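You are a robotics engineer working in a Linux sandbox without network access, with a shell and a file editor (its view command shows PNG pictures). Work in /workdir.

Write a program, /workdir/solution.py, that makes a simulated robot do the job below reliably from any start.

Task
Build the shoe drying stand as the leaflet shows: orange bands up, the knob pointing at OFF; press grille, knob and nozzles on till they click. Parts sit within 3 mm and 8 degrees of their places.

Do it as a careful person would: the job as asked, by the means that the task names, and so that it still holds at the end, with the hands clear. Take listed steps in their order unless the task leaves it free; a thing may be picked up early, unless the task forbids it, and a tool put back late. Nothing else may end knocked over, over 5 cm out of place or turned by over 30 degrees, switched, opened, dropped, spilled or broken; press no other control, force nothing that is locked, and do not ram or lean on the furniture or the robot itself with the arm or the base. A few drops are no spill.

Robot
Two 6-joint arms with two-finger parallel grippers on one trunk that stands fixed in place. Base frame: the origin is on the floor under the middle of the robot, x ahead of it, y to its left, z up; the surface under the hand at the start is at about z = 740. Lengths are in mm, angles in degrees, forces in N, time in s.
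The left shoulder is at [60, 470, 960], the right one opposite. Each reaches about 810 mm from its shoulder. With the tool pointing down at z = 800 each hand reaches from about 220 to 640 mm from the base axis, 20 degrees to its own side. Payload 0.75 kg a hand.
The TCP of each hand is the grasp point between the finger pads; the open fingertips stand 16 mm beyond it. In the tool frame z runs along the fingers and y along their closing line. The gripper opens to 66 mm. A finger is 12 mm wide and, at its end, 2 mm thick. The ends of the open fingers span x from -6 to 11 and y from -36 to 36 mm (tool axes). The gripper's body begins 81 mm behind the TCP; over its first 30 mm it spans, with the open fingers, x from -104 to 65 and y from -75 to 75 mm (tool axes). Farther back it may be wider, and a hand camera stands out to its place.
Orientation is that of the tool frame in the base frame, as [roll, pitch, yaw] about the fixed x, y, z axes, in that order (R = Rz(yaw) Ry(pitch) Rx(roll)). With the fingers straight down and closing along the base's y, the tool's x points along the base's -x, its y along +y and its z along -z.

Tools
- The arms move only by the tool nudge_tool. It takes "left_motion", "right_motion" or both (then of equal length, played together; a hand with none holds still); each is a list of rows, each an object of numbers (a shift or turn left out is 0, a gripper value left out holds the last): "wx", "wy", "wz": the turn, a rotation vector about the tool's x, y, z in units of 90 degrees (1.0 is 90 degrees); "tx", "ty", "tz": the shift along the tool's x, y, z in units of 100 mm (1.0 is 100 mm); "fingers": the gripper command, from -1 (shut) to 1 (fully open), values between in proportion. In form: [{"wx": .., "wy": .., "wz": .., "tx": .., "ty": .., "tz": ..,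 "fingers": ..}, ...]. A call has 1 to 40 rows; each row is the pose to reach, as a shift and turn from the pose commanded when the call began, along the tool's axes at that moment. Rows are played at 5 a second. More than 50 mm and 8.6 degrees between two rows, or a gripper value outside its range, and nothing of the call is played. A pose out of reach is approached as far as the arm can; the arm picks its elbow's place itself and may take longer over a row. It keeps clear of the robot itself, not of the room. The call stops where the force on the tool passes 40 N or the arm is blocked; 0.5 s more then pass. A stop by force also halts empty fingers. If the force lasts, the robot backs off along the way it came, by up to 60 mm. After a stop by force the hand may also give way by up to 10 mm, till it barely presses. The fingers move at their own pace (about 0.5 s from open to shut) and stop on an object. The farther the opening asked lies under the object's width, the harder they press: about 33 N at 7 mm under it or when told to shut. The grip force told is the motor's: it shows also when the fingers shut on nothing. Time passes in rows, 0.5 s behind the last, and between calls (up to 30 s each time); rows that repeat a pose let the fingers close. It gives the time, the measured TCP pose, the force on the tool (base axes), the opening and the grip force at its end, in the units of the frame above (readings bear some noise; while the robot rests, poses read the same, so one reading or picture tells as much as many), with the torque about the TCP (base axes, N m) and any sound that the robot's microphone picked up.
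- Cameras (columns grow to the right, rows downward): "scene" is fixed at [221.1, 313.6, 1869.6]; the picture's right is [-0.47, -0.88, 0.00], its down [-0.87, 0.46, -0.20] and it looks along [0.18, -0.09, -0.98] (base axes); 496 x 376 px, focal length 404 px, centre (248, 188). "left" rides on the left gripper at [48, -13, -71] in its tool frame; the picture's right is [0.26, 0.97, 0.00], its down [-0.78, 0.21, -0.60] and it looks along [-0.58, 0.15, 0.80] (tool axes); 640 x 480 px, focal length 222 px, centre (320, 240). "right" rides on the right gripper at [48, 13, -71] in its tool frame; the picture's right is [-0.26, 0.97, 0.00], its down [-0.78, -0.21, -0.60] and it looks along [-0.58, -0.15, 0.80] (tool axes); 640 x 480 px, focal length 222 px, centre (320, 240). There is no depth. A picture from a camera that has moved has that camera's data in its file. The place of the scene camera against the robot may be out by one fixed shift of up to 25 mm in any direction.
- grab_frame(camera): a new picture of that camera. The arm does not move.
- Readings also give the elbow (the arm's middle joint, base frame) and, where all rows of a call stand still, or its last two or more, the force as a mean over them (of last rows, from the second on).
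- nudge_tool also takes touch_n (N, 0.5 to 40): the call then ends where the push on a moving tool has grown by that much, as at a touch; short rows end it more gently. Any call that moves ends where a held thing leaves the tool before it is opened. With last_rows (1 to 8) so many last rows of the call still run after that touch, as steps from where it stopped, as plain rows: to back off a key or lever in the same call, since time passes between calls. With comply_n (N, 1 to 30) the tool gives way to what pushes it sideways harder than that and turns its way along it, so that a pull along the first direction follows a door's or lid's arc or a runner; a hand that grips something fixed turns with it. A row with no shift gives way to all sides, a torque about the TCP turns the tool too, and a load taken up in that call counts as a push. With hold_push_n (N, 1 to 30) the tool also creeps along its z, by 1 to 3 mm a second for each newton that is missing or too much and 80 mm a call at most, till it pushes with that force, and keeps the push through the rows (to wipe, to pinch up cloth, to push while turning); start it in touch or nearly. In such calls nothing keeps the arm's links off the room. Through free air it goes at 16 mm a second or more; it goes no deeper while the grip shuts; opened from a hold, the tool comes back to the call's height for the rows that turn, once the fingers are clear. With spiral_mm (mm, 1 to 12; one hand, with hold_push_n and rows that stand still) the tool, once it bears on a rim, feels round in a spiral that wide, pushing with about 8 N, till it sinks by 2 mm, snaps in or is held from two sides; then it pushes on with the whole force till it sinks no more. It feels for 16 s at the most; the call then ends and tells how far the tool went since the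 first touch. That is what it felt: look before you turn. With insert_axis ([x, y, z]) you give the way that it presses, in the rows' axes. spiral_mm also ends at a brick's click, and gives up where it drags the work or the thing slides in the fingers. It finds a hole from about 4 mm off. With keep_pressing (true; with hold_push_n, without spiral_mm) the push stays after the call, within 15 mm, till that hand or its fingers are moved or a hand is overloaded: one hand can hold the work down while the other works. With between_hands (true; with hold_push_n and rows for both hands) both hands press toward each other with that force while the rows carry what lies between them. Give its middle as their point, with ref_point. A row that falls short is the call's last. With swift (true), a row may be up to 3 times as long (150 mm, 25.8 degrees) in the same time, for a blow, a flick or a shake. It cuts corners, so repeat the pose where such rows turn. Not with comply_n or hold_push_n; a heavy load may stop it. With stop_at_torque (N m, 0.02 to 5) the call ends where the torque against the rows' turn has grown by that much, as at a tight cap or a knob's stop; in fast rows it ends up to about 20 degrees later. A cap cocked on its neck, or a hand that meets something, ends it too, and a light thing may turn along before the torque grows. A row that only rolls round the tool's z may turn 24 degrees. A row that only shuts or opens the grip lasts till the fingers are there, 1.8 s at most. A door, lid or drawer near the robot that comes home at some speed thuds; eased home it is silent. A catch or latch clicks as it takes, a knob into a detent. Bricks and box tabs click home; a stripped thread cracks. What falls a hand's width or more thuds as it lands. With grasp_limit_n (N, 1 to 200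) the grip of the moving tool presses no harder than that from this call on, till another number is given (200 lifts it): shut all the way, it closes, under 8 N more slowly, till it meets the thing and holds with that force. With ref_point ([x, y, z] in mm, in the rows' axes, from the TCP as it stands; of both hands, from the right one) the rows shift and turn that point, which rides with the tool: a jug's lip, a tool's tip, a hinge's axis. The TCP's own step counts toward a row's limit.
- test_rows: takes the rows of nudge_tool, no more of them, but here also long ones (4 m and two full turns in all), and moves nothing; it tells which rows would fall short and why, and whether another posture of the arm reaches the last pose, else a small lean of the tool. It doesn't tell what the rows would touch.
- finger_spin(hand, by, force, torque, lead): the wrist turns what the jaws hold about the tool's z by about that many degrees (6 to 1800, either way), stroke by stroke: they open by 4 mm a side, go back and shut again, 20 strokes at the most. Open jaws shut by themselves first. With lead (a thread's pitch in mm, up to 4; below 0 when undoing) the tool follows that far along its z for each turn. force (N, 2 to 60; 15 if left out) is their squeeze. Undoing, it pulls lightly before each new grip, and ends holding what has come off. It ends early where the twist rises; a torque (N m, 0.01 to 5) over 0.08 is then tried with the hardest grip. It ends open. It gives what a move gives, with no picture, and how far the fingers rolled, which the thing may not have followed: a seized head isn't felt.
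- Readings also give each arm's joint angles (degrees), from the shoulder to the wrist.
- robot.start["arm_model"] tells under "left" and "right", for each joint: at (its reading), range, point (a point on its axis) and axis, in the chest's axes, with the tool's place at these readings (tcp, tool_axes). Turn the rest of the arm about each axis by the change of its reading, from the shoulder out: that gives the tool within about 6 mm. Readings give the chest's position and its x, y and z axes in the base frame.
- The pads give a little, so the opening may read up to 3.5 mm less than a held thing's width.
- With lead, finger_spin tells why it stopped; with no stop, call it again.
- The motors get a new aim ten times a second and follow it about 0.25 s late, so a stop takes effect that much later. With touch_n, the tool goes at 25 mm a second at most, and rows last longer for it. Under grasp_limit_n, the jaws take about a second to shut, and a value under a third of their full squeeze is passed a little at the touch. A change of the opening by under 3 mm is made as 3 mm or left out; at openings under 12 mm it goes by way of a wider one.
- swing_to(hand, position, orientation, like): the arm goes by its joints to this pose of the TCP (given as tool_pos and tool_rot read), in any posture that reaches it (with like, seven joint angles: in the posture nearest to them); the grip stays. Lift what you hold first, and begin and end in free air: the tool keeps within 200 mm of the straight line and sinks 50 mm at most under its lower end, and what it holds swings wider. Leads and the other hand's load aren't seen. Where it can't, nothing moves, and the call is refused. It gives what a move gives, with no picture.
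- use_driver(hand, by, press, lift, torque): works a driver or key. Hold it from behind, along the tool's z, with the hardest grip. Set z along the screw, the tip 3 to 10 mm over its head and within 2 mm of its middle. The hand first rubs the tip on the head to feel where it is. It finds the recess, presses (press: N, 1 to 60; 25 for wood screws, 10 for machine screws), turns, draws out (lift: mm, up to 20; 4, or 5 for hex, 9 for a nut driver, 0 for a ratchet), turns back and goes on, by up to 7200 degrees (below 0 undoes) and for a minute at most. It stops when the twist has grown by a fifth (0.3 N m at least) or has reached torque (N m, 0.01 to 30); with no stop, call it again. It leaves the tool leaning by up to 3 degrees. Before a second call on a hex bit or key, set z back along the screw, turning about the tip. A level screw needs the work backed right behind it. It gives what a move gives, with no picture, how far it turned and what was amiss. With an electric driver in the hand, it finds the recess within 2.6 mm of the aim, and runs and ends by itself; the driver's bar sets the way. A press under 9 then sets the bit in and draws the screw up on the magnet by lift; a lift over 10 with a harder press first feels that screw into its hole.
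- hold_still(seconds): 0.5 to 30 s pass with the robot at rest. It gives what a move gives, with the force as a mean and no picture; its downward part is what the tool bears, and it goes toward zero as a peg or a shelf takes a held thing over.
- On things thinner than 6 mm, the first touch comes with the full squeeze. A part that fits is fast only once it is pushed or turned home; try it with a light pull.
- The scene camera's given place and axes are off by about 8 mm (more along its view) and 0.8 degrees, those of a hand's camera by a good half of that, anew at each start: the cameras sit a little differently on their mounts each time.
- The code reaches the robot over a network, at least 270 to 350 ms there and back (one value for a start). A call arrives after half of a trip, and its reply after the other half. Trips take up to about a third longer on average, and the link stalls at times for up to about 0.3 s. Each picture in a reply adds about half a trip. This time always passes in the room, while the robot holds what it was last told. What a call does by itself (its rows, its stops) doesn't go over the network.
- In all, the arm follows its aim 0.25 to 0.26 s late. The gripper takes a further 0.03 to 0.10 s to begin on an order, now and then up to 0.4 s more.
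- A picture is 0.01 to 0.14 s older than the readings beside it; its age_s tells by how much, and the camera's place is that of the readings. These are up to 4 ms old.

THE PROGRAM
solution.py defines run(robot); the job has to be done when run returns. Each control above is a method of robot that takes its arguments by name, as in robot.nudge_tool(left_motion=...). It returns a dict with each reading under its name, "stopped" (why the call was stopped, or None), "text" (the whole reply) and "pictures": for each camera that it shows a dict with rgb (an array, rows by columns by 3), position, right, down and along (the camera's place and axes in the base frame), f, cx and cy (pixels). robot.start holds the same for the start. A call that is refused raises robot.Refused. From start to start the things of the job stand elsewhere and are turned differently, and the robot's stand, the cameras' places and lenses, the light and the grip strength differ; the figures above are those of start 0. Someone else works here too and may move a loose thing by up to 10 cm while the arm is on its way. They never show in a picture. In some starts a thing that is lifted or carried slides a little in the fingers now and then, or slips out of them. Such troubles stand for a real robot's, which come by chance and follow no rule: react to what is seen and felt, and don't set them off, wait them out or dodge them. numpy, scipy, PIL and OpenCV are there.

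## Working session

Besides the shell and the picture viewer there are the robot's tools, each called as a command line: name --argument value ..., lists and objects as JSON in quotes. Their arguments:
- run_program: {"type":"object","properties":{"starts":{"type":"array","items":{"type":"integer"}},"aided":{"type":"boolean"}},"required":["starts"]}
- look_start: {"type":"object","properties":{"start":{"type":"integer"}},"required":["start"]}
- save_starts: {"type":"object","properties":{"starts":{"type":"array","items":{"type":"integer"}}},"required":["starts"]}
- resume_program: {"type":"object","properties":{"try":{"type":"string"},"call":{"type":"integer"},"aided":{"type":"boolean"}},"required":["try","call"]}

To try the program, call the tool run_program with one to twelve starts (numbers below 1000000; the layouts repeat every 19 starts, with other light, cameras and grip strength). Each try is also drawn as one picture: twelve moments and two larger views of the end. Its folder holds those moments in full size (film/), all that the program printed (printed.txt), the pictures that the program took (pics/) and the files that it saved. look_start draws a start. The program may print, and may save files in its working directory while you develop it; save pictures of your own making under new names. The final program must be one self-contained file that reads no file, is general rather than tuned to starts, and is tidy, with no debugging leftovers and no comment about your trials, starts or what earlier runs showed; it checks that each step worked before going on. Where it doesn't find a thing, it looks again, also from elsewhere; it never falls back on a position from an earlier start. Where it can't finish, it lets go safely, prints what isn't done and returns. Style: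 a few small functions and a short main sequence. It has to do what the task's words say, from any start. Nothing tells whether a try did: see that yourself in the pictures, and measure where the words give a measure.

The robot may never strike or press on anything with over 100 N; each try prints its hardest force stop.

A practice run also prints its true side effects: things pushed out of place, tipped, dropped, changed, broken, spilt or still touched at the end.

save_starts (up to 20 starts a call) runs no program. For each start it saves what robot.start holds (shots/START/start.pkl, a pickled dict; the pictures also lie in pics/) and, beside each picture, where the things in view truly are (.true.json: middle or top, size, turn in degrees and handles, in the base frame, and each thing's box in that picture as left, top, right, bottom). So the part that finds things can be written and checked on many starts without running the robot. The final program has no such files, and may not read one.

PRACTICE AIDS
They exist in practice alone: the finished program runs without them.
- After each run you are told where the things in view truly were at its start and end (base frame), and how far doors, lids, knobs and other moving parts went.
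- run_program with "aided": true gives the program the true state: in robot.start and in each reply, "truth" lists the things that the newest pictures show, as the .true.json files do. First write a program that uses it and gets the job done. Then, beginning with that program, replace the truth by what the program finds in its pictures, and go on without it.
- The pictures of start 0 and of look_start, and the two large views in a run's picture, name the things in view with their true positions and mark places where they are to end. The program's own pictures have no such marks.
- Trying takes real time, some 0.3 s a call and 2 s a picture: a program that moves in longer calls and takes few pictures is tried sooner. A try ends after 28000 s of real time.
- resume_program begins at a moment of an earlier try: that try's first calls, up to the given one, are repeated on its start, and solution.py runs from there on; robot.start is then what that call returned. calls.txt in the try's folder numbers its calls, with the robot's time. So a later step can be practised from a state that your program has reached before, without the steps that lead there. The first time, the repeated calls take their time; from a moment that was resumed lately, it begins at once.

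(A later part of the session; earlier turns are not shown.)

View /workdir/v/m0.png

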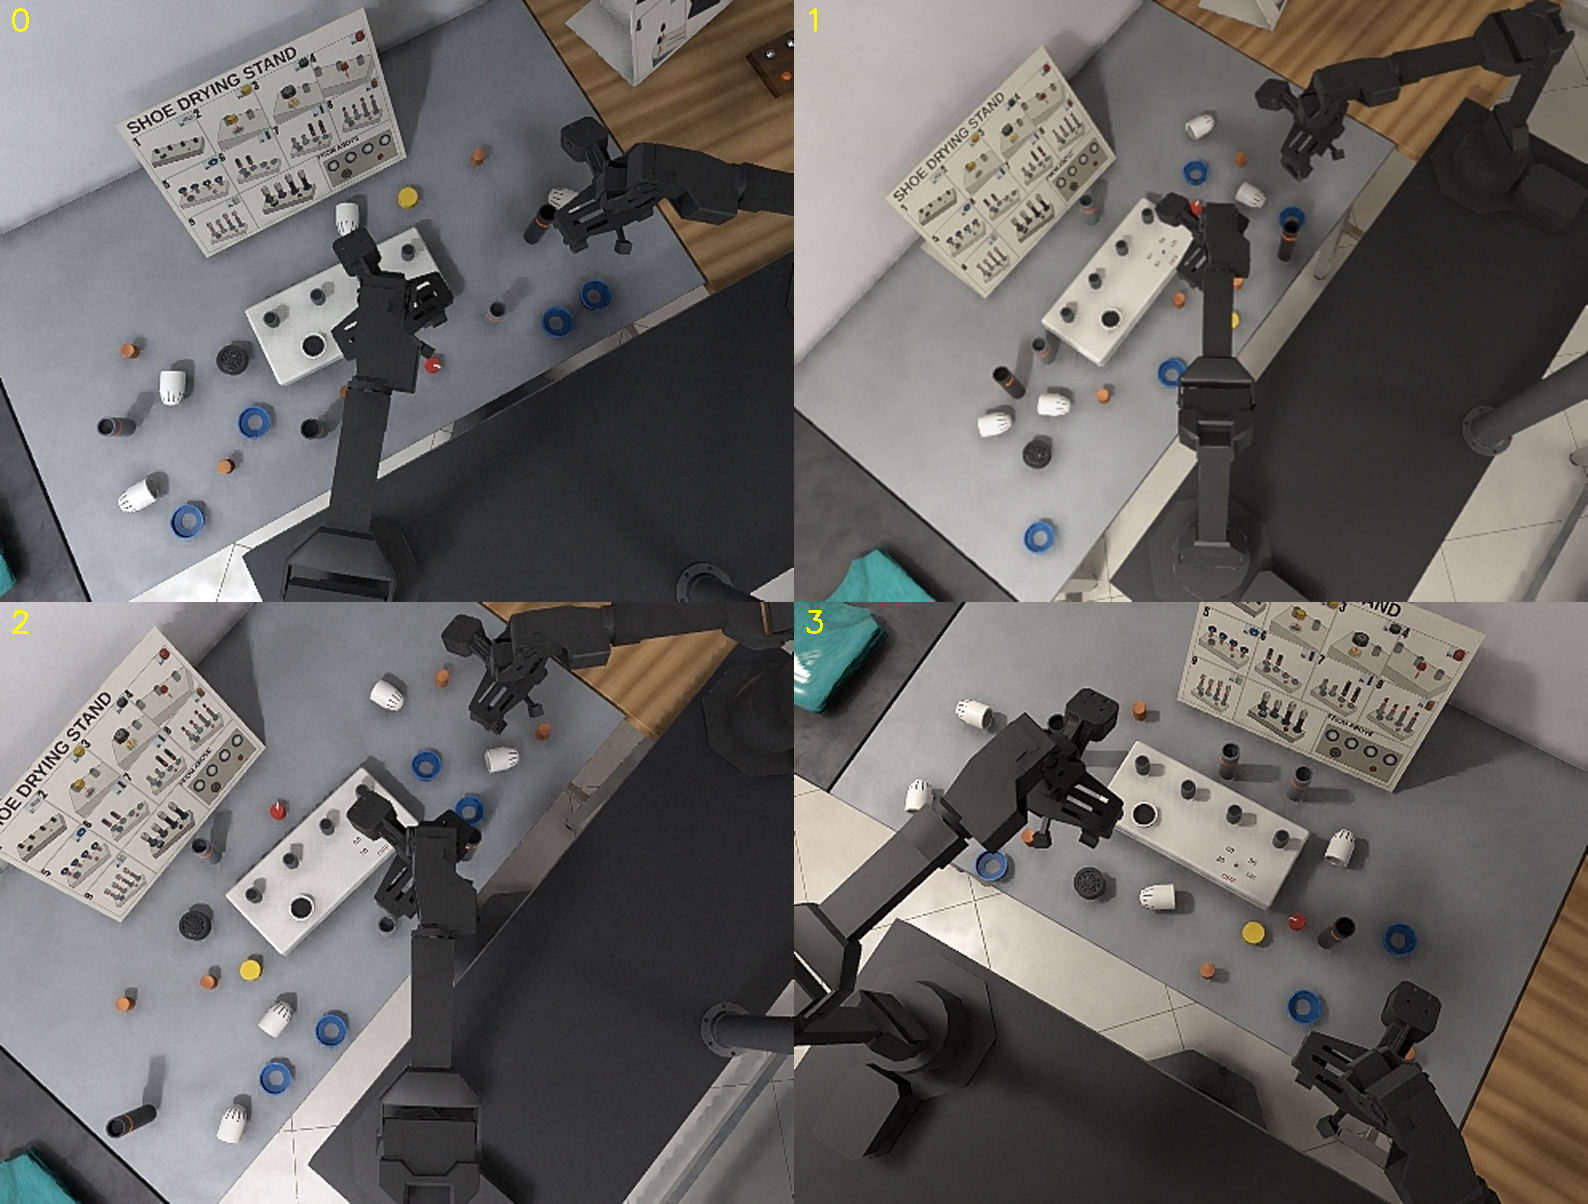

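View /workdir/v/m1.png

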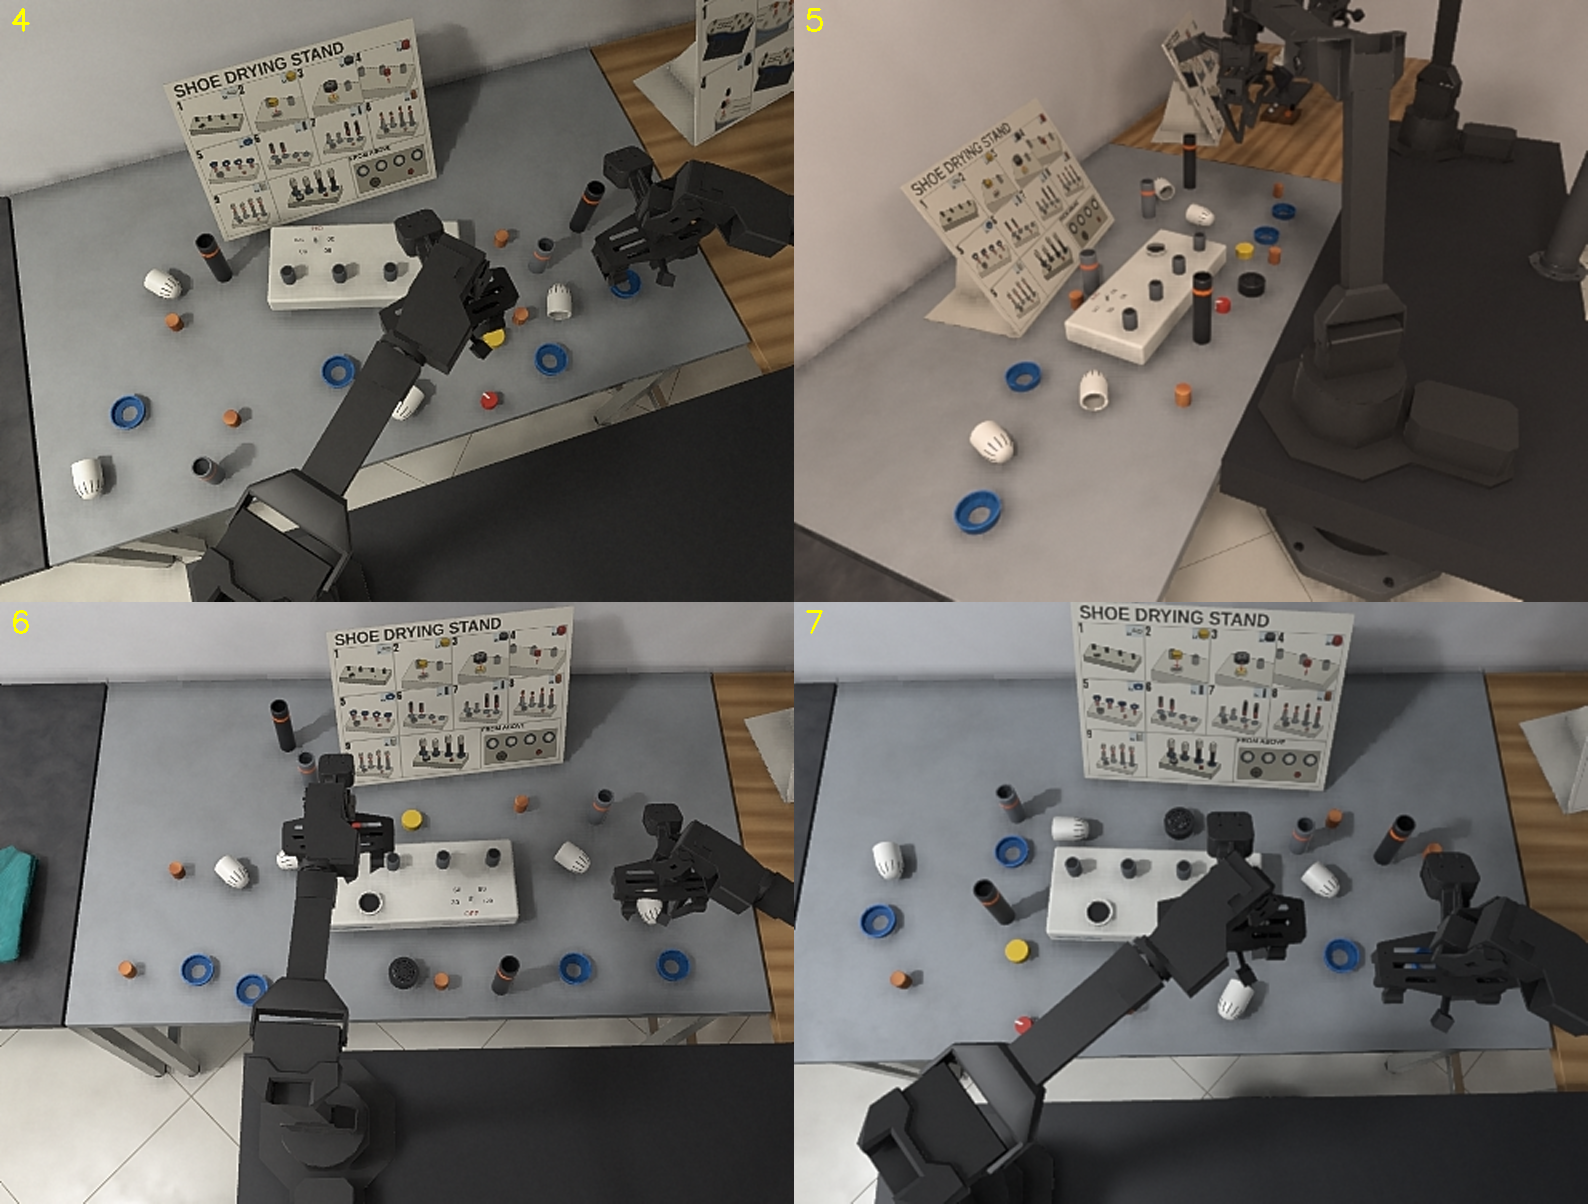

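View /workdir/v/m2.png

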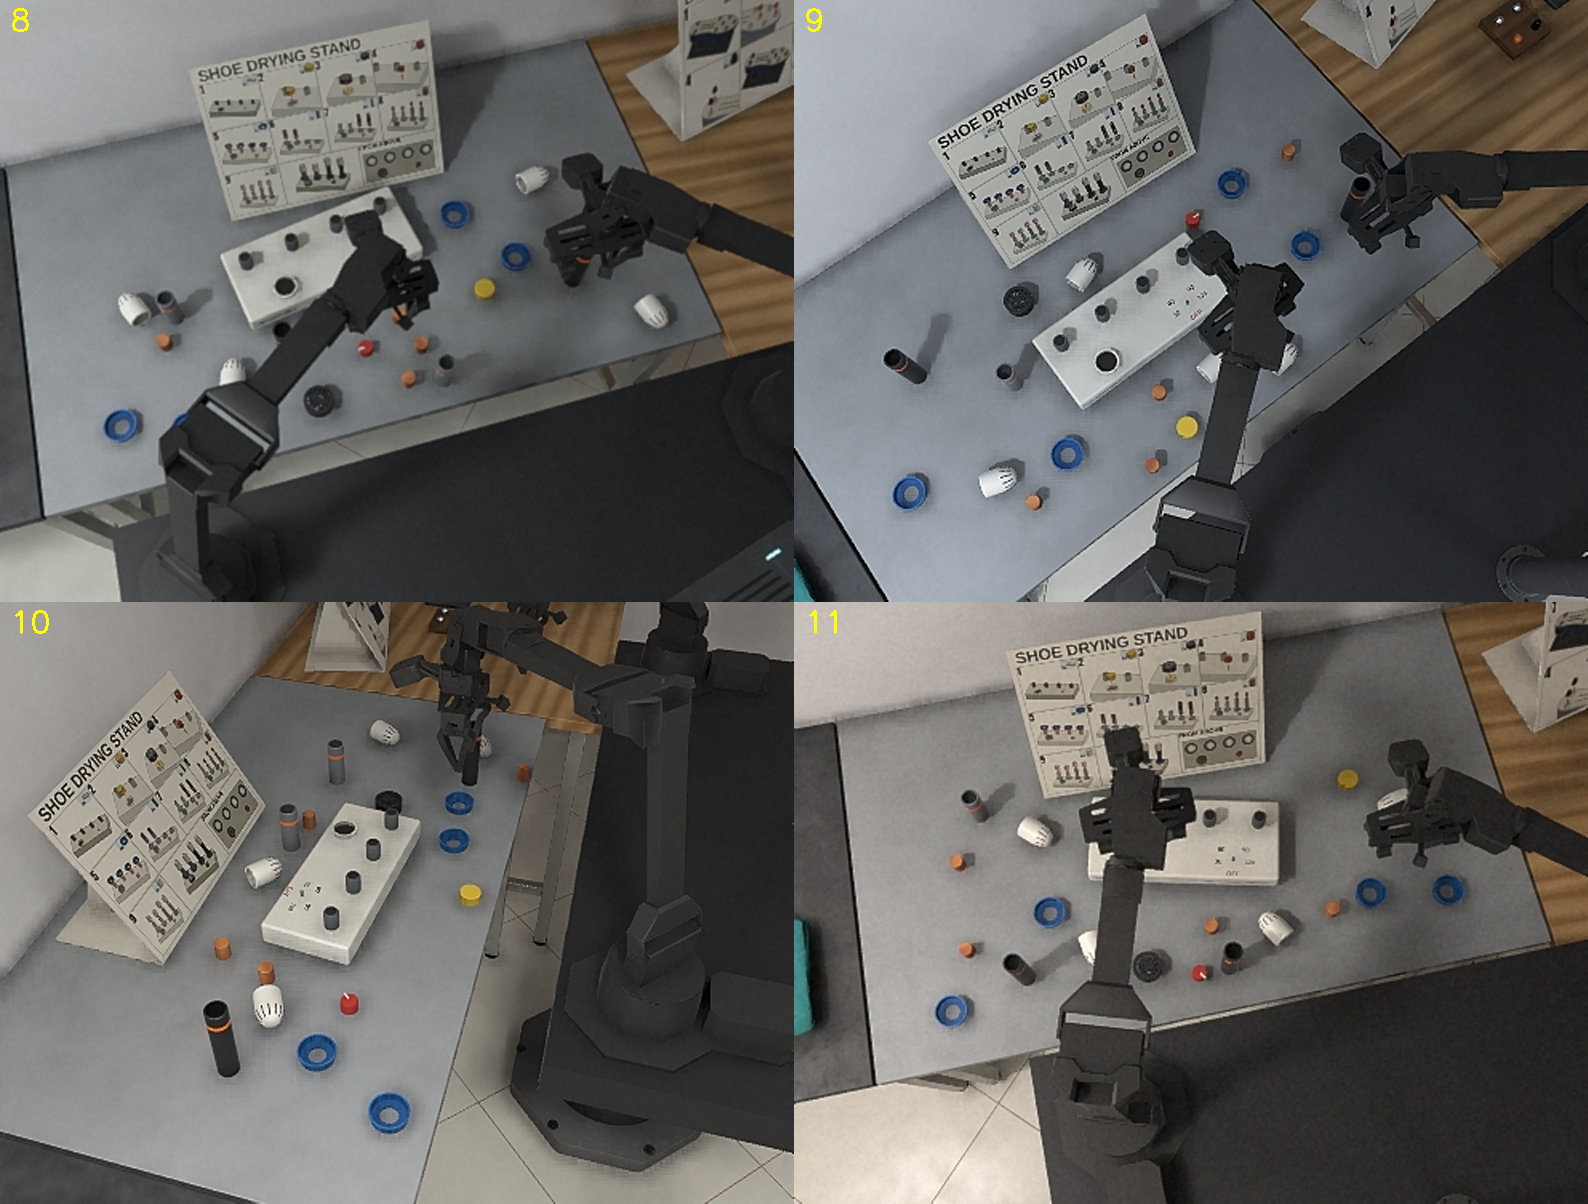

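View /workdir/v/m3.png

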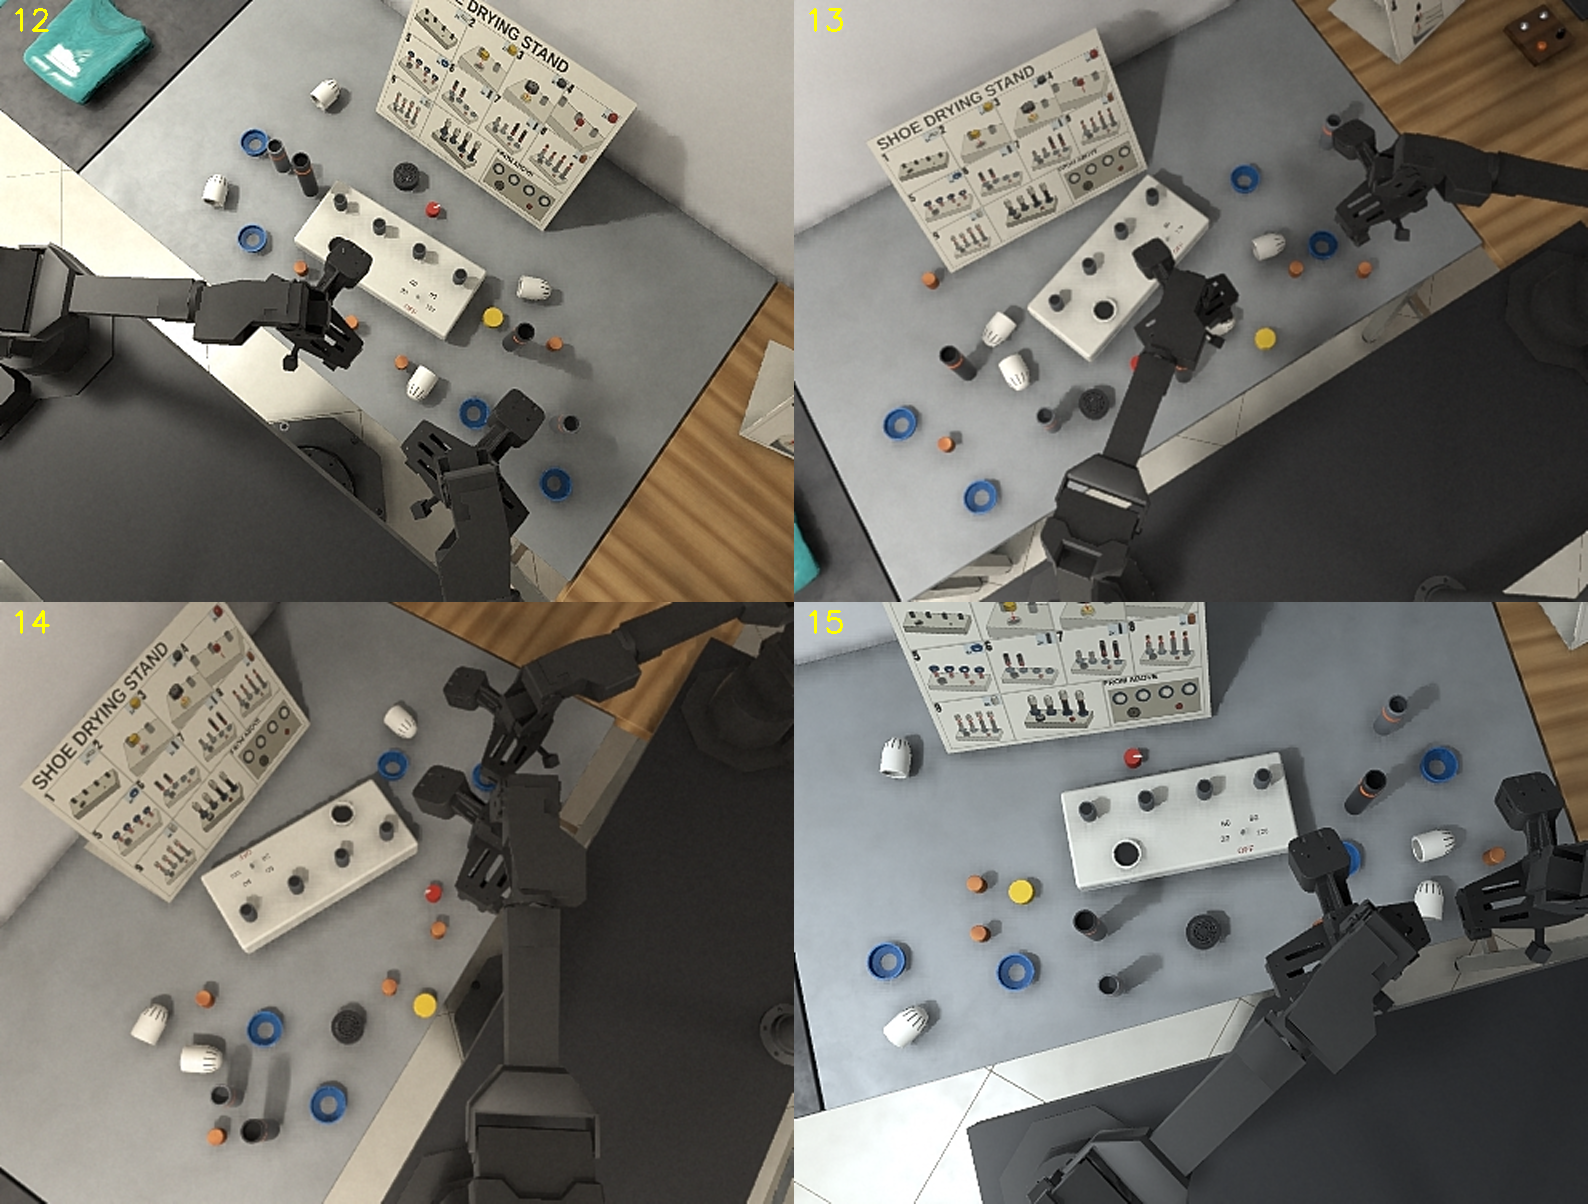

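View /workdir/v/m4.png

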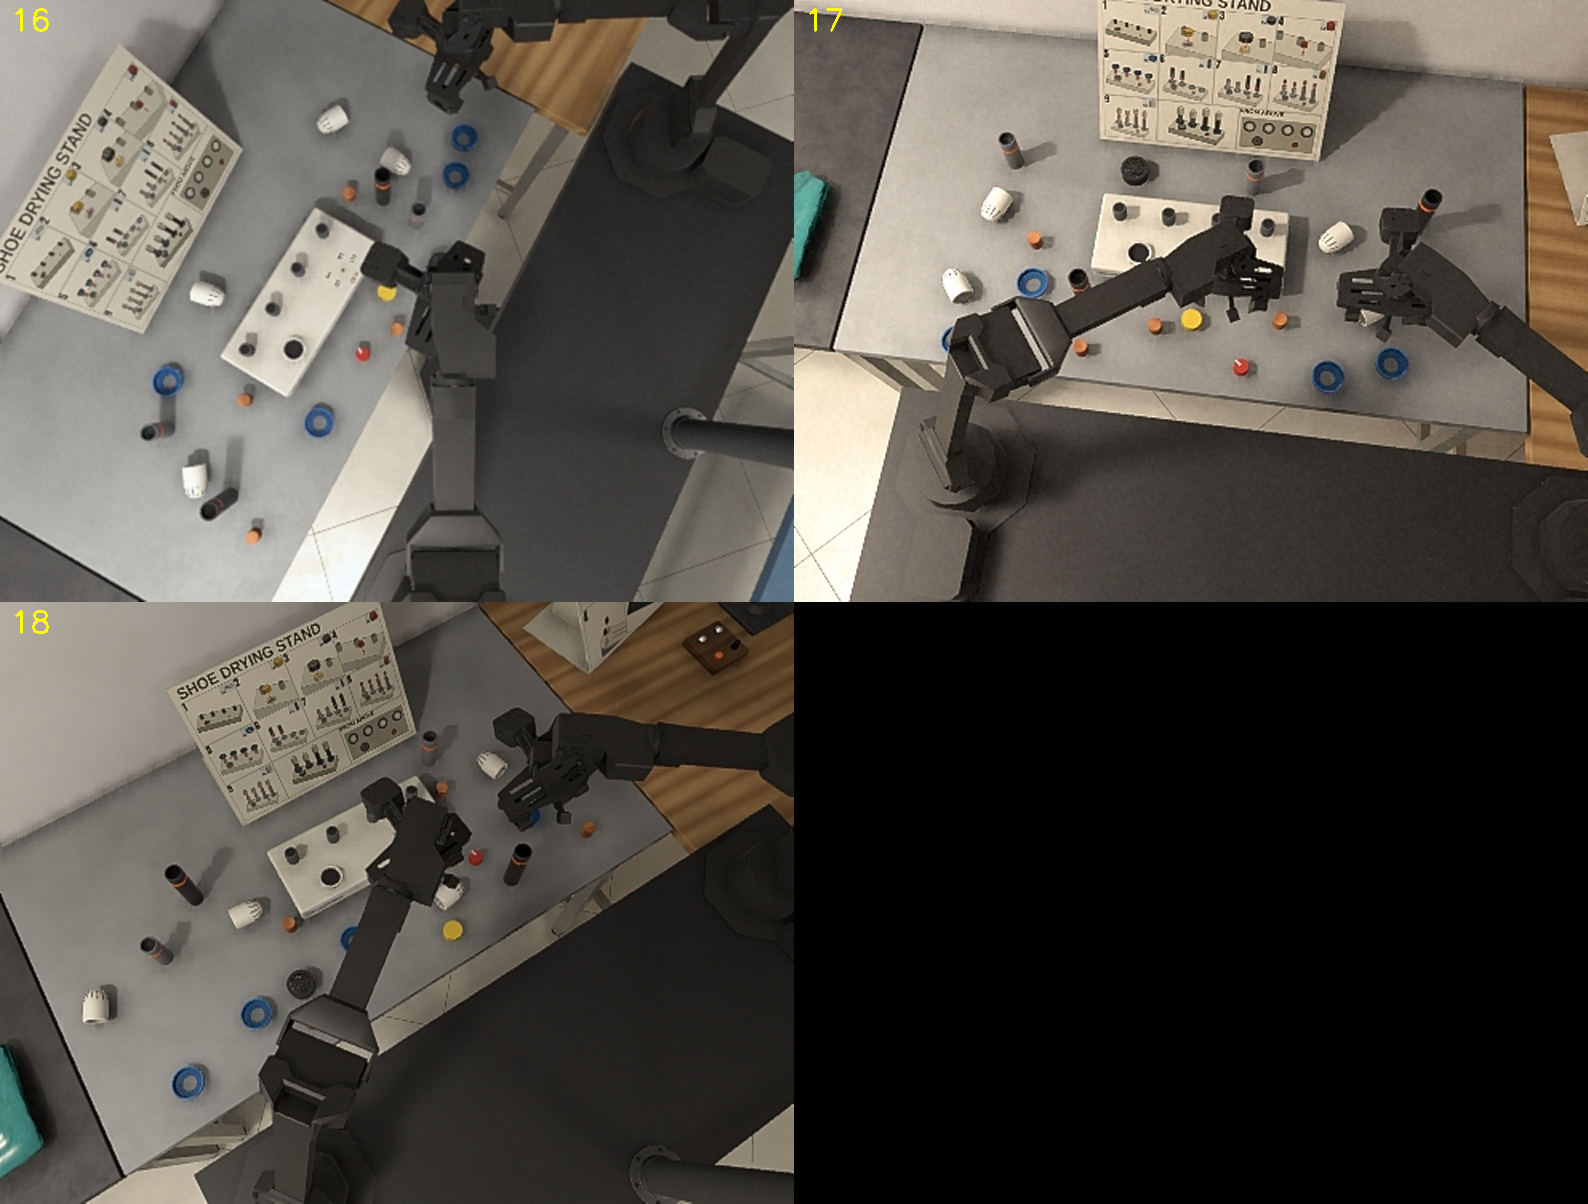

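```bash
cd /workdir; cat > solution.py <<'EOF'
import numpy as np, pickle, time, sys, os
from scipy.spatial.transform import Rotation as Rot

def pose(r,h):
    return np.array(r[h+'_tool_pos'],float), Rot.from_euler('xyz',r[h+'_tool_rot'],degrees=True).as_matrix()

def run(robot):
    print([a for a in dir(robot) if not a.startswith('_')], os.getcwd(), os.cpu_count())
    print(robot.start.keys())
    print(robot.start.get('truth'))
    log=[robot.start]
    def call(name,**k):
        t=time.time()
        try:
            r=getattr(robot,name)(**k)
        except robot.Refused as e:
            print(name,'REFUSED',e); return None
        print('>>',name,{a:b for a,b in k.items() if 'motion' not in a},'real %.2f'%(time.time()-t),list(r.get('pictures',{}).keys()),[k for k in r.keys()])
        print(r['text'])
        log.append(r)
        return r
    call('nudge_tool',left_motion=[{'tz':0.2},{'tz':0.4}])
    call('grab_frame',camera='left')
    call('hold_still',seconds=0.5)
    call('test_rows',left_motion=[{'tx':-4.0,'ty':-3.0}])
    call('swing_to',hand='left',position=[450,400,950],orientation=[180,0,180])
    call('grab_frame',camera='left')
    call('nudge_tool',left_motion=[{'fingers':-1}])
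    call('grab_frame',camera='left')
    call('grab_frame',camera='scene')
    pickle.dump(log,open('log.pkl','wb'))
EOF
```

```text
(no output)
```

run_program --starts '[0]' --aided true

```text
start 0: the program ran to its end; ended at 9 s after 9 calls; force stops 0; side effects: none; picture: runs/003_start0/film.png
truly, at the start (base frame, mm): drying stand base middle [464.0, 271.0, 778.0], turned -91.0 degrees; drip cup middle [362.0, 513.0, 747.0], turned -163.0 degrees; short air tube middle [328.0, 55.0, 782.0], turned -122.0 degrees; cedar insert middle [317.0, 586.0, 755.0], turned -146.0 degrees; drip cup middle [264.0, -45.0, 747.0], turned 151.0 degrees; short air tube middle [461.0, 715.0, 782.0], turned -129.0 degrees; cedar insert middle [577.0, 652.0, 755.0], turned -171.0 degrees; drip cup middle [266.0, 684.0, 747.0], turned -121.0 degrees; long air tube middle [427.0, -91.0, 805.0], turned 32.0 degrees; cedar insert middle [331.0, 346.0, 755.0], turned 2.0 degrees; drip cup middle [274.0, -132.0, 747.0], turned 106.0 degrees; long air tube middle [297.0, 418.0, 805.0], turned -107.0 degrees; cedar insert middle [608.0, -75.0, 755.0], turned 172.0 degrees; air filter middle [600.0, 80.0, 749.0], turned -178.0 degrees; air nozzle middle [342.0, 739.0, 761.0], turned 91.0 degrees; air nozzle middle [481.0, 612.0, 761.0], turned 152.0 degrees
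truly, at the end (base frame, mm): drying stand base middle [464.0, 271.0, 778.0], turned -91.0 degrees; drip cup middle [362.0, 513.0, 747.0], turned -163.0 degrees; short air tube middle [328.0, 55.0, 782.0], turned -122.0 degrees; cedar insert middle [317.0, 586.0, 755.0], turned -146.0 degrees; drip cup middle [264.0, -45.0, 747.0], turned 151.0 degrees; short air tube middle [461.0, 715.0, 782.0], turned -129.0 degrees; cedar insert middle [577.0, 652.0, 755.0], turned -171.0 degrees; drip cup middle [266.0, 684.0, 747.0], turned -121.0 degrees; long air tube middle [427.0, -91.0, 805.0], turned 32.0 degrees; cedar insert middle [331.0, 346.0, 755.0], turned 2.0 degrees; drip cup middle [274.0, -132.0, 747.0], turned 106.0 degrees; long air tube middle [297.0, 418.0, 805.0], turned -107.0 degrees; cedar insert middle [608.0, -75.0, 755.0], turned 172.0 degrees; air filter middle [600.0, 80.0, 749.0], turned -178.0 degrees; air nozzle middle [342.0, 739.0, 761.0], turned 91.0 degrees; air nozzle middle [481.0, 612.0, 761.0], turned 152.0 degrees
t_tool_rot', 'right_wrist_force', 'right_torque', 'right_finger_gap', 'right_finger_force', 'right_joint angles', 'right_elbow', 'chest position', 'chest axes', 'truth', 'pictures']
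t: 5.0
left_tool_pos: [446.8, 400.4, 945.5]
left_tool_rot: [179.7, -0.8, -179.9]
left_wrist_force: [-4.9, 1.7, 0.5]
left_torque: [0.05, 0.15, -0.02]
left_finger_gap: 65.9
left_finger_force: 0.1
left_joint angles: [10.3, 10.4, 0.0, 98.9, -0.1, 71.6, 10.3]
left_elbow: [170.9, 450.1, 1244.1]
right_tool_pos: [345.4, -71.0, 1028.9]
right_tool_rot: [-179.3, -0.5, -179.7]
right_wrist_force: [2.9, 4.6, 1.3]
right_torque: [-0.18, 0.03, 0.0]
right_finger_gap: 65.9
right_finger_force: 0.0
right_joint angles: [54.4, 28.5, 0.0, 55.1, 0.1, 97.3, 54.0]
right_elbow: [174.0, -311.0, 1195.0]
chest position: [0.0, -0.2, 960.1]
chest axes: [[1.0, 0.0, 0.0], [0.0, 1.0, 0.0], [0.0, 0.0, 1.0]]
>> grab_frame {'camera': 'left'} real 0.83 ['left'] ['stopped', 'text', 'taken', 'truth', 'pictures']
taken
>> nudge_tool {} real 0.87 [] ['stopped', 'text', 't', 'left_tool_pos', 'left_tool_rot', 'left_wrist_force', 'left_mean force', 'left_torque', 'left_finger_gap', 'left_finger_force', 'left_joint angles', 'left_elbow', 'right_tool_pos', 'right_tool_rot', 'right_wrist_force', 'right_mean force', 'right_torque', 'right_finger_gap', 'right_finger_force', 'right_joint angles', 'right_elbow', "left joints allow a turn about the tool's z of", 'chest position', 'chest axes', 'truth', 'pictures']
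t: 7.2
left_tool_pos: [446.8, 400.0, 944.4]
left_tool_rot: [179.8, -1.0, 179.9]
left_wrist_force: [-3.8, 0.6, -0.6]
left_mean force: [-3.78, 0.45, -0.46]
left_torque: [0.07, -0.08, -0.04]
left_finger_gap: 0.0
left_finger_force: 23.4
left_joint angles: [10.2, 10.6, 0.0, 98.8, 0.0, 71.6, 10.1]
left_elbow: [172.1, 450.0, 1243.9]
right_tool_pos: [345.4, -71.1, 1028.9]
right_tool_rot: [-179.4, -0.5, -179.7]
right_wrist_force: [2.7, 4.0, 2.0]
right_mean force: [2.38, 3.41, 1.98]
right_torque: [-0.14, 0.04, 0.0]
right_finger_gap: 65.9
right_finger_force: 0.1
right_joint angles: [54.4, 28.5, 0.0, 55.2, 0.1, 97.2, 54.0]
right_elbow: [174.0, -311.0, 1195.0]
left joints allow a turn about the tool's z of: [180.0, -160.0]
chest position: [0.0, -0.2, 960.1]
chest axes: [[1.0, 0.0, 0.0], [0.0, 1.0, 0.0], [0.0, 0.0, 1.0]]
>> grab_frame {'camera': 'left'} real 0.68 ['left'] ['stopped', 'text', 'taken', 'truth', 'pictures']
taken
>> grab_frame {'camera': 'scene'} real 0.51 ['scene'] ['stopped', 'text', 'taken', 'truth', 'pictures']
taken
```

```bash
cd /workdir; ls -R runs/003_start0 | head -40; cat runs/003_start0/calls.txt; cut -c1-700 runs/003_start0/printed.txt | grep -v '^right_\|^chest' | head -70
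```

```text
runs/003_start0:
calls.txt
film
film.png
log.pkl
pics
printed.txt
solution.py

runs/003_start0/film:
00_0s.png
01_0s.png
02_5s.png
03_5s.png
04_5s.png
05_5s.png
06_8s.png
07_8s.png
08_8s.png
09_8s.png
10_9s.png
11_9s.png

runs/003_start0/pics:
000_left.json
000_left.png
000_right.json
000_right.png
000_scene.json
000_scene.png
002_left.json
002_left.png
006_left.json
006_left.png
009_left.json
009_left.png
010_scene.json
010_scene.png
1 1.1 s nudge_tool
2 1.5 s grab_frame
3 3.0 s hold_still
4 3.4 s test_rows
5 5.0 s swing_to
6 5.3 s grab_frame
7 7.2 s nudge_tool
8 7.7 s grab_frame
9 8.2 s grab_frame
['Refused', 'start'] /workdir/runs/003_start0 2
dict_keys(['stopped', 'text', 't', 'left_tool_pos', 'left_tool_rot', 'left_wrist_force', 'left_torque', 'left_finger_gap', 'left_finger_force', 'left_joint angles', 'left_elbow', 'right_tool_pos', 'right_tool_rot', 'right_wrist_force', 'right_torque', 'right_finger_gap', 'right_finger_force', 'right_joint angles', 'right_elbow', 'chest position', 'chest axes', 'truth', 'pictures', 'arm_model'])
[{'name': 'drying stand base', 'centre': [464.0, 271.0, 778.0], 'size': [340.0, 150.0, 77.0], 'yaw': -91.0, 'tilt': 0, 'foot_top_z': [740.0, 817.0]}, {'name': 'drip cup', 'centre': [362.0, 513.0, 747.0], 'size': [56.0, 56.0, 15.0], 'yaw': -163.0, 'tilt': 0, 'foot_top_z': [740.0, 755.0]}, {'name': 'short air tube', 'centre': [328.0, 55.0, 782.0], 'size': [32.0, 30.0, 85.0], 'yaw': -122.0, 'tilt': 0, 'foot_top_z': [740.0, 825.0]}, {'name': 'cedar insert', 'centre': [317.0, 586.0, 755.0], 'size': [24.0, 24.0, 30.0], 'yaw': -146.0, 'tilt': 0, 'foot_top_z': [740.0, 770.0]}, {'name': 'drip cup', 'centre': [264.0, -45.0, 747.0], 'size': [56.0, 56.0, 15.0], 'yaw': 151.0, 'tilt': 0, 'foot_top_z': [74
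>> nudge_tool {} real 0.62 [] ['stopped', 'text', 't', 'left_tool_pos', 'left_tool_rot', 'left_wrist_force', 'left_torque', 'left_finger_gap', 'left_finger_force', 'left_joint angles', 'left_elbow', 'right_tool_pos', 'right_tool_rot', 'right_wrist_force', 'right_torque', 'right_finger_gap', 'right_finger_force', 'right_joint angles', 'right_elbow', "left joints allow a turn about the tool's z of", 'chest position', 'chest axes', 'truth', 'pictures']
t: 1.1
left_tool_pos: [344.5, 236.5, 1000.2]
left_tool_rot: [179.8, -0.2, -180.0]
left_wrist_force: [1.8, 0.9, 2.3]
left_torque: [0.07, 0.17, -0.01]
left_finger_gap: 65.9
left_finger_force: 0.1
left_joint angles: [39.4, 2.9, 0.0, 98.0, 0.0, 79.5, 39.4]
left_elbow: [118.1, 423.2, 1257.0]
left joints allow a turn about the tool's z of: [210.0, -130.0]
>> grab_frame {'camera': 'left'} real 0.75 ['left'] ['stopped', 'text', 'taken', 'truth', 'pictures']
taken
>> hold_still {'seconds': 0.5} real 0.89 [] ['stopped', 'text', 't', 'left_tool_pos', 'left_tool_rot', 'left_wrist_force', 'left_mean force', 'left_torque', 'left_finger_gap', 'left_finger_force', 'left_joint angles', 'left_elbow', 'right_tool_pos', 'right_tool_rot', 'right_wrist_force', 'right_mean force', 'right_torque', 'right_finger_gap', 'right_finger_force', 'right_joint angles', 'right_elbow', 'chest position', 'chest axes', 'truth', 'pictures']
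t: 3.0
left_tool_pos: [344.2, 236.6, 999.1]
left_tool_rot: [179.7, -0.3, -180.0]
left_wrist_force: [-0.2, 1.1, 2.8]
left_mean force: [-0.29, 0.69, 2.36]
left_torque: [0.03, 0.13, 0.02]
left_finger_gap: 65.9
left_finger_force: 0.1
left_joint angles: [39.4, 2.9, 0.0, 98.1, 0.0, 79.3, 39.4]
left_elbow: [118.1, 423.2, 1257.0]
>> test_rows {} real 0.26 [] ['stopped', 'text', 'left hand would fall short', 'truth', 'pictures']
left hand would fall short: row 1 (row 1: the arm is stretched; short by 313.0 mm and 0.0 degrees; no clear posture reaches the last pose from here)
>> swing_to {'hand': 'left', 'position': [450, 400, 950], 'orientation': [180, 0, 180]} real 0.78 [] ['stopped', 'text', 't', 'left_tool_pos', 'left_tool_rot', 'left_wrist_force', 'left_torque', 'left_finger_gap', 'left_finger_force', 'left_joint angles', 'left_elbow', 'right_tool_pos', 'right_tool_rot', 'right_wrist_force', 'right_torque', 'right_finger_gap', 'right_finger_force', 'right_joint angles', 'right_elbow', 'chest position', 'chest axes', 'truth', 'pictures']
t: 5.0
left_tool_pos: [446.8, 400.4, 945.5]
left_tool_rot: [179.7, -0.8, -179.9]
left_wrist_force: [-4.9, 1.7, 0.5]
left_torque: [0.05, 0.15, -0.02]
left_finger_gap: 65.9
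left_finger_force: 0.1
left_joint angles: [10.3, 10.4, 0.0, 98.9, -0.1, 71.6, 10.3]
left_elbow: [170.9, 450.1, 1244.1]
>> grab_frame {'camera': 'left'} real 0.83 ['left'] ['stopped', 'text', 'taken', 'truth', 'pictures']
taken
>> nudge_tool {} real 0.87 [] ['stopped', 'text', 't', 'left_tool_pos', 'left_tool_rot', 'left_wrist_force', 'left_mean force', 'left_torque', 'left_finger_gap', 'left_finger_force', 'left_joint angles', 'left_elbow', 'right_tool_pos', 'right_tool_rot', 'right_wrist_force', 'right_mean force', 'right_torque', 'right_finger_gap', 'right_finger_force', 'right_joint angles', 'right_elbow', "left joints allow a turn about the tool's z of", 'chest position', 'chest axes', 'truth', 'pictures']
t: 7.2
left_tool_pos: [446.8, 400.0, 944.4]
left_tool_rot: [179.8, -1.0, 179.9]
left_wrist_force: [-3.8, 0.6, -0.6]
left_mean force: [-3.78, 0.45, -0.46]
left_torque: [0.07, -0.08, -0.04]
left_finger_gap: 0.0
left_finger_force: 23.4
left_joint angles: [10.2, 10.6, 0.0, 98.8, 0.0, 71.6, 10.1]
left_elbow: [172.1, 450.0, 1243.9]
left joints allow a turn about the tool's z of: [180.0, -160.0]
>> grab_frame {'camera': 'left'} real 0.68 ['left'] ['stopped', 'text', 'taken', 'truth', 'pictures']
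taken
>> grab_frame {'camera': 'scene'} real 0.51 ['scene'] ['stopped', 'text', 'taken', 'truth', 'pictures']
taken
```

```bash
cd /workdir; cat > solution.py <<'EOF'
import numpy as np, pickle, time, sys, os
from scipy.spatial.transform import Rotation as Rot
SH={'left':np.array([60,470,960.]),'right':np.array([60,-470,960.])}
def ori(az,tilt,roll=0):
    return (Rot.from_euler('z',az,degrees=True)*Rot.from_euler('y',-tilt,degrees=True)*Rot.from_matrix(np.diag([-1.,1,-1]))*Rot.from_euler('z',roll,degrees=True))
def run(robot):
    log=[]
    rng=np.random.default_rng(1)
    T=robot.start['truth']
    base=[t for t in T if 'base' in t['name']][0]
    bc=np.array(base['centre'])
    def go(h,p,R,pic=True):
        try:
            robot.swing_to(hand=h,position=list(map(float,p)),orientation=list(map(float,R.as_euler('xyz',degrees=True))))
        except robot.Refused as e:
            print('refused',h,p,str(e)[:100]); return
        if pic:
            r=robot.hold_still(seconds=0.5)
            g=robot.grab_frame(camera=h)
            log.append(dict(hand=h,cmd=(np.array(p),R.as_matrix()),r={k:v for k,v in r.items() if k not in('truth','text')},pic=g['pictures'][h]))
    go('right',[250,-500,1080],ori(0,0),False)
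    go('left',[250,750,1080],ori(45,0),False)
    sc=robot.grab_frame(camera='scene')['pictures']['scene']
    for h in ('left','right'):
        for i in range(45):
            if h=='left': xy=np.array([rng.uniform(280,560),rng.uniform(0,650)])
            else: xy=np.array([rng.uniform(280,560),rng.uniform(-200,180)])
            d=xy-SH[h][:2]; az=np.degrees(np.arctan2(d[1],d[0])); r=np.hypot(*d)
            tmin=np.degrees(np.arcsin(np.clip((r-540)/200,-0.4,0.9)))
            tilt=rng.uniform(tmin,max(tmin+10,25))
            to=bc[:2]-xy; want=np.degrees(np.arctan2(to[1],to[0]))+rng.uniform(-40,40)
            roll=np.clip(-((want-az+180)%360-180),-160,160)
            go(h,[*xy,rng.uniform(935,1000)],ori(az,tilt,roll))
        go(h,[250,750,1080] if h=='left' else [250,-500,1080],ori(45 if h=='left' else 0,0),False)
    pickle.dump(dict(log=log,truth=T,scene=sc,start=robot.start),open('log.pkl','wb'))
EOF
```

```text
(no output)
```

run_program --starts '[0,15]' --aided true

```text
start 0: the program ran to its end; ended at 391 s after 273 calls; force stops 0; side effects: none; picture: runs/004_start0/film.png
truly, at the start (base frame, mm): drying stand base middle [464.0, 271.0, 778.0], turned -91.0 degrees; drip cup middle [362.0, 513.0, 747.0], turned -163.0 degrees; short air tube middle [328.0, 55.0, 782.0], turned -122.0 degrees; cedar insert middle [317.0, 586.0, 755.0], turned -146.0 degrees; drip cup middle [264.0, -45.0, 747.0], turned 151.0 degrees; short air tube middle [461.0, 715.0, 782.0], turned -129.0 degrees; cedar insert middle [577.0, 652.0, 755.0], turned -171.0 degrees; drip cup middle [266.0, 684.0, 747.0], turned -121.0 degrees; long air tube middle [427.0, -91.0, 805.0], turned 32.0 degrees; cedar insert middle [331.0, 346.0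, 755.0], turned 2.0 degrees; drip cup middle [274.0, -132.0, 747.0], turned 106.0 degrees; long air tube middle [297.0, 418.0, 805.0], turned -107.0 degrees; cedar insert middle [608.0, -75.0, 755.0], turned 172.0 degrees; air filter middle [600.0, 80.0, 749.0], turned -178.0 degrees; air nozzle middle [342.0, 739.0, 761.0], turned 91.0 degrees; air nozzle middle [481.0, 612.0, 761.0], turned 152.0 degrees
truly, at the end (base frame, mm): drying stand base middle [464.0, 271.0, 778.0], turned -91.0 degrees; drip cup middle [362.0, 513.0, 747.0], turned -163.0 degrees; short air tube middle [328.0, 55.0, 782.0], turned -122.0 degrees; cedar insert middle [317.0, 586.0, 755.0], turned -146.0 degrees; drip cup middle [264.0, -45.0, 747.0], turned 151.0 degrees; short air tube middle [461.0, 715.0, 782.0], turned -129.0 degrees; cedar insert middle [577.0, 652.0, 755.0], turned -171.0 degrees; drip cup middle [266.0, 684.0, 747.0], turned -121.0 degrees; long air tube middle [427.0, -91.0, 805.0], turned 32.0 degrees; cedar insert middle [331.0, 346.0, 755.0], turned 2.0 degrees; drip cup middle [274.0, -132.0, 747.0], turned 106.0 degrees; long air tube middle [297.0, 418.0, 805.0], turned -107.0 degrees; cedar insert middle [608.0, -75.0, 755.0], turned 172.0 degrees; air filter middle [600.0, 80.0, 749.0], turned -178.0 degrees; air nozzle middle [342.0, 739.0, 761.0], turned 91.0 degrees; air nozzle middle [481.0, 612.0, 761.0], turned 152.0 degrees
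refused right [np.float64(545.2036209883868), np.float64(165.45996430077037), 981.238987841734] it found no way there; nothing moved

start 15: the program ran to its end; ended at 369 s after 273 calls; force stops 0; side effects: none; picture: runs/004_start15/film.png
truly, at the start (base frame, mm): drying stand base middle [529.0, 210.0, 778.0], turned -94.0 degrees; drip cup middle [439.0, 693.0, 747.0], turned -113.0 degrees; short air tube middle [602.0, -144.0, 782.0], turned -128.0 degrees; cedar insert middle [517.0, 533.0, 755.0], turned -84.0 degrees; drip cup middle [515.0, -206.0, 747.0], turned 46.0 degrees; short air tube middle [314.0, 371.0, 782.0], turned 150.0 degrees; cedar insert middle [442.0, 545.0, 755.0], turned 61.0 degrees; drip cup middle [373.0, 509.0, 747.0], turned 156.0 degrees; long air tube middle [490.0, -63.0, 805.0], turned 150.0 degrees; cedar insert middle [354.0, -241.0, 755.0], turned 7.0 degrees; drip cup middle [410.0, -15.0, 747.0], turned 15.0 degrees; long air tube middle [403.0, 376.0, 805.0], turned -163.0 degrees; cedar insert middle [317.0, 46.0, 755.0], turned -64.0 degrees; air filter middle [489.0, 471.0, 749.0], turned 156.0 degrees; air nozzle middle [746.0, 608.0, 761.0], turned -19.0 degrees; air nozzle middle [339.0, 676.0, 761.0], turned -62.0 degrees
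truly, at the end (base frame, mm): drying stand base middle [529.0, 210.0, 778.0], turned -94.0 degrees; drip cup middle [439.0, 693.0, 747.0], turned -113.0 degrees; short air tube middle [602.0, -144.0, 782.0], turned -128.0 degrees; cedar insert middle [517.0, 533.0, 755.0], turned -84.0 degrees; drip cup middle [515.0, -206.0, 747.0], turned 46.0 degrees; short air tube middle [314.0, 371.0, 782.0], turned 150.0 degrees; cedar insert middle [442.0, 545.0, 755.0], turned 61.0 degrees; drip cup middle [373.0, 509.0, 747.0], turned 156.0 degrees; long air tube middle [490.0, -63.0, 805.0], turned 150.0 degrees; cedar insert middle [354.0, -241.0, 755.0], turned 7.0 degrees; drip cup middle [410.0, -15.0, 747.0], turned 15.0 degrees; long air tube middle [403.0, 376.0, 805.0], turned -163.0 degrees; cedar insert middle [317.0, 46.0, 755.0], turned -64.0 degrees; air filter middle [489.0, 471.0, 749.0], turned 156.0 degrees; air nozzle middle [746.0, 608.0, 761.0], turned -19.0 degrees; air nozzle middle [339.0, 676.0, 761.0], turned -62.0 degrees
refused right [np.float64(545.2036209883868), np.float64(165.45996430077037), 981.238987841734] it found no way there; nothing moved
```

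```bash
cd /workdir; df -h . | tail -1; ls -la --time-style=full-iso runs/004_start*/log.pkl runs/004_start*/solution.py; cat > tools.py <<'EOF'
import numpy as np, cv2, pickle
def sheet(ims,cols,path,scale=1.0,labels=None):
    out=[]
    for i,im in enumerate(ims):
        im=np.ascontiguousarray(im)
        if scale!=1: im=cv2.resize(im,None,fx=scale,fy=scale,interpolation=cv2.INTER_AREA if scale<1 else cv2.INTER_CUBIC)
        else: im=im.copy()
        cv2.putText(im,str(labels[i] if labels else i),(4,16),0,0.55,(255,255,0),2)
        out.append(im)
    H=max(o.shape[0] for o in out); W=max(o.shape[1] for o in out)
    out=[np.pad(o,((0,H-o.shape[0]),(0,W-o.shape[1]),(0,0))) for o in out]
    while len(out)%cols: out.append(out[0]*0)
    cv2.imwrite(path,np.vstack([np.hstack(out[i:i+cols]) for i in range(0,len(out),cols)])[:,:,::-1])
EOF
python3 -c "
from tools import *
d=pickle.load(open('runs/004_start0/log.pkl','rb'))
L=d['log']
sheet([l['pic']['rgb'] for l in L[:20]],5,'v/a.png',0.5)
for l in L[:12]:
    print(np.round(l['cmd'][0]),np.round(np.array(l['r']['left_tool_pos'])-l['cmd'][0],1),l['r']['left_joint angles'],l['r']['left_mean force'])
"
```

```text
/dev/vda        252G  1.8G   80G   3% /
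-rw-r--r-- 1 agent agent 85133628 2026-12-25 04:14:11.127101120 +0000 runs/004_start0/log.pkl
-rw-r--r-- 1 agent agent     1990 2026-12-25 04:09:03.078331249 +0000 runs/004_start0/solution.py
-rw-r--r-- 1 agent agent 85133623 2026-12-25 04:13:55.735100470 +0000 runs/004_start15/log.pkl
-rw-r--r-- 1 agent agent     1990 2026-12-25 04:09:02.643125068 +0000 runs/004_start15/solution.py
[423. 618. 955.] [-3.5 -1.8 -5.1] [-22.1, 20.3, 0.0, 85.3, -0.1, 92.1, -69.3] [-6.98, -3.03, -0.36]
[399. 538. 937.] [-1.6  0.5 -8.7] [-11.4, 5.8, 0.0, 108.9, -0.1, 70.6, -83.6] [8.28, 1.97, -0.28]
[491. 350. 955.] [-3.5 -0.4 -6.6] [15.8, 24.8, 0.0, 77.1, -0.1, 86.5, -70.1] [-9.23, 2.23, -1.78]
[407.  87. 952.] [-1.5  3.6 -7.8] [47.7, 29.6, 0.0, 69.7, 0.0, 75.8, 96.8] [-6.31, 7.31, -1.54]
[490. 182. 998.] [ -1.5   0.7 -20.6] [33.8, 28.1, 0.0, 65.9, 0.0, 79.5, 159.7] [5.02, -3.42, -1.61]
[483. 352. 998.] [  0.7  -0.9 -14.4] [15.8, 25.4, 0.0, 69.7, -0.2, 96.8, -114.5] [11.77, -3.57, 1.06]
[424.  75. 975.] [ 0.3  2.3 -6.6] [47.1, 26.8, 0.0, 70.7, 0.0, 67.9, 147.9] [-2.83, 4.12, -0.08]
[537.  26. 939.] [ -2.4   2.  -11. ] [43.0, 38.7, 0.0, 64.9, -0.2, 38.4, 146.4] [-3.77, 3.39, 1.18]
[460. 554. 990.] [  0.5  -0.9 -11.2] [-11.7, 8.8, 0.0, 94.7, -0.1, 73.0, -120.0] [8.85, 1.8, -0.12]
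[423. 332. 988.] [ 0.   1.6 -9.9] [20.6, 0.2, 0.0, 106.5, 0.0, 62.0, -63.7] [7.57, -2.38, 1.06]
[471. 512. 947.] [-2.9  1.1 -5.6] [-6.0, 23.1, 0.0, 81.9, 0.0, 89.9, -73.3] [-8.96, -0.86, -1.63]
[303. 556. 966.] [-1.  -0.4 -3.8] [-19.4, -27.5, 0.0, 137.2, -0.2, 52.9, -50.0] [5.47, 1.33, 1.51]
```

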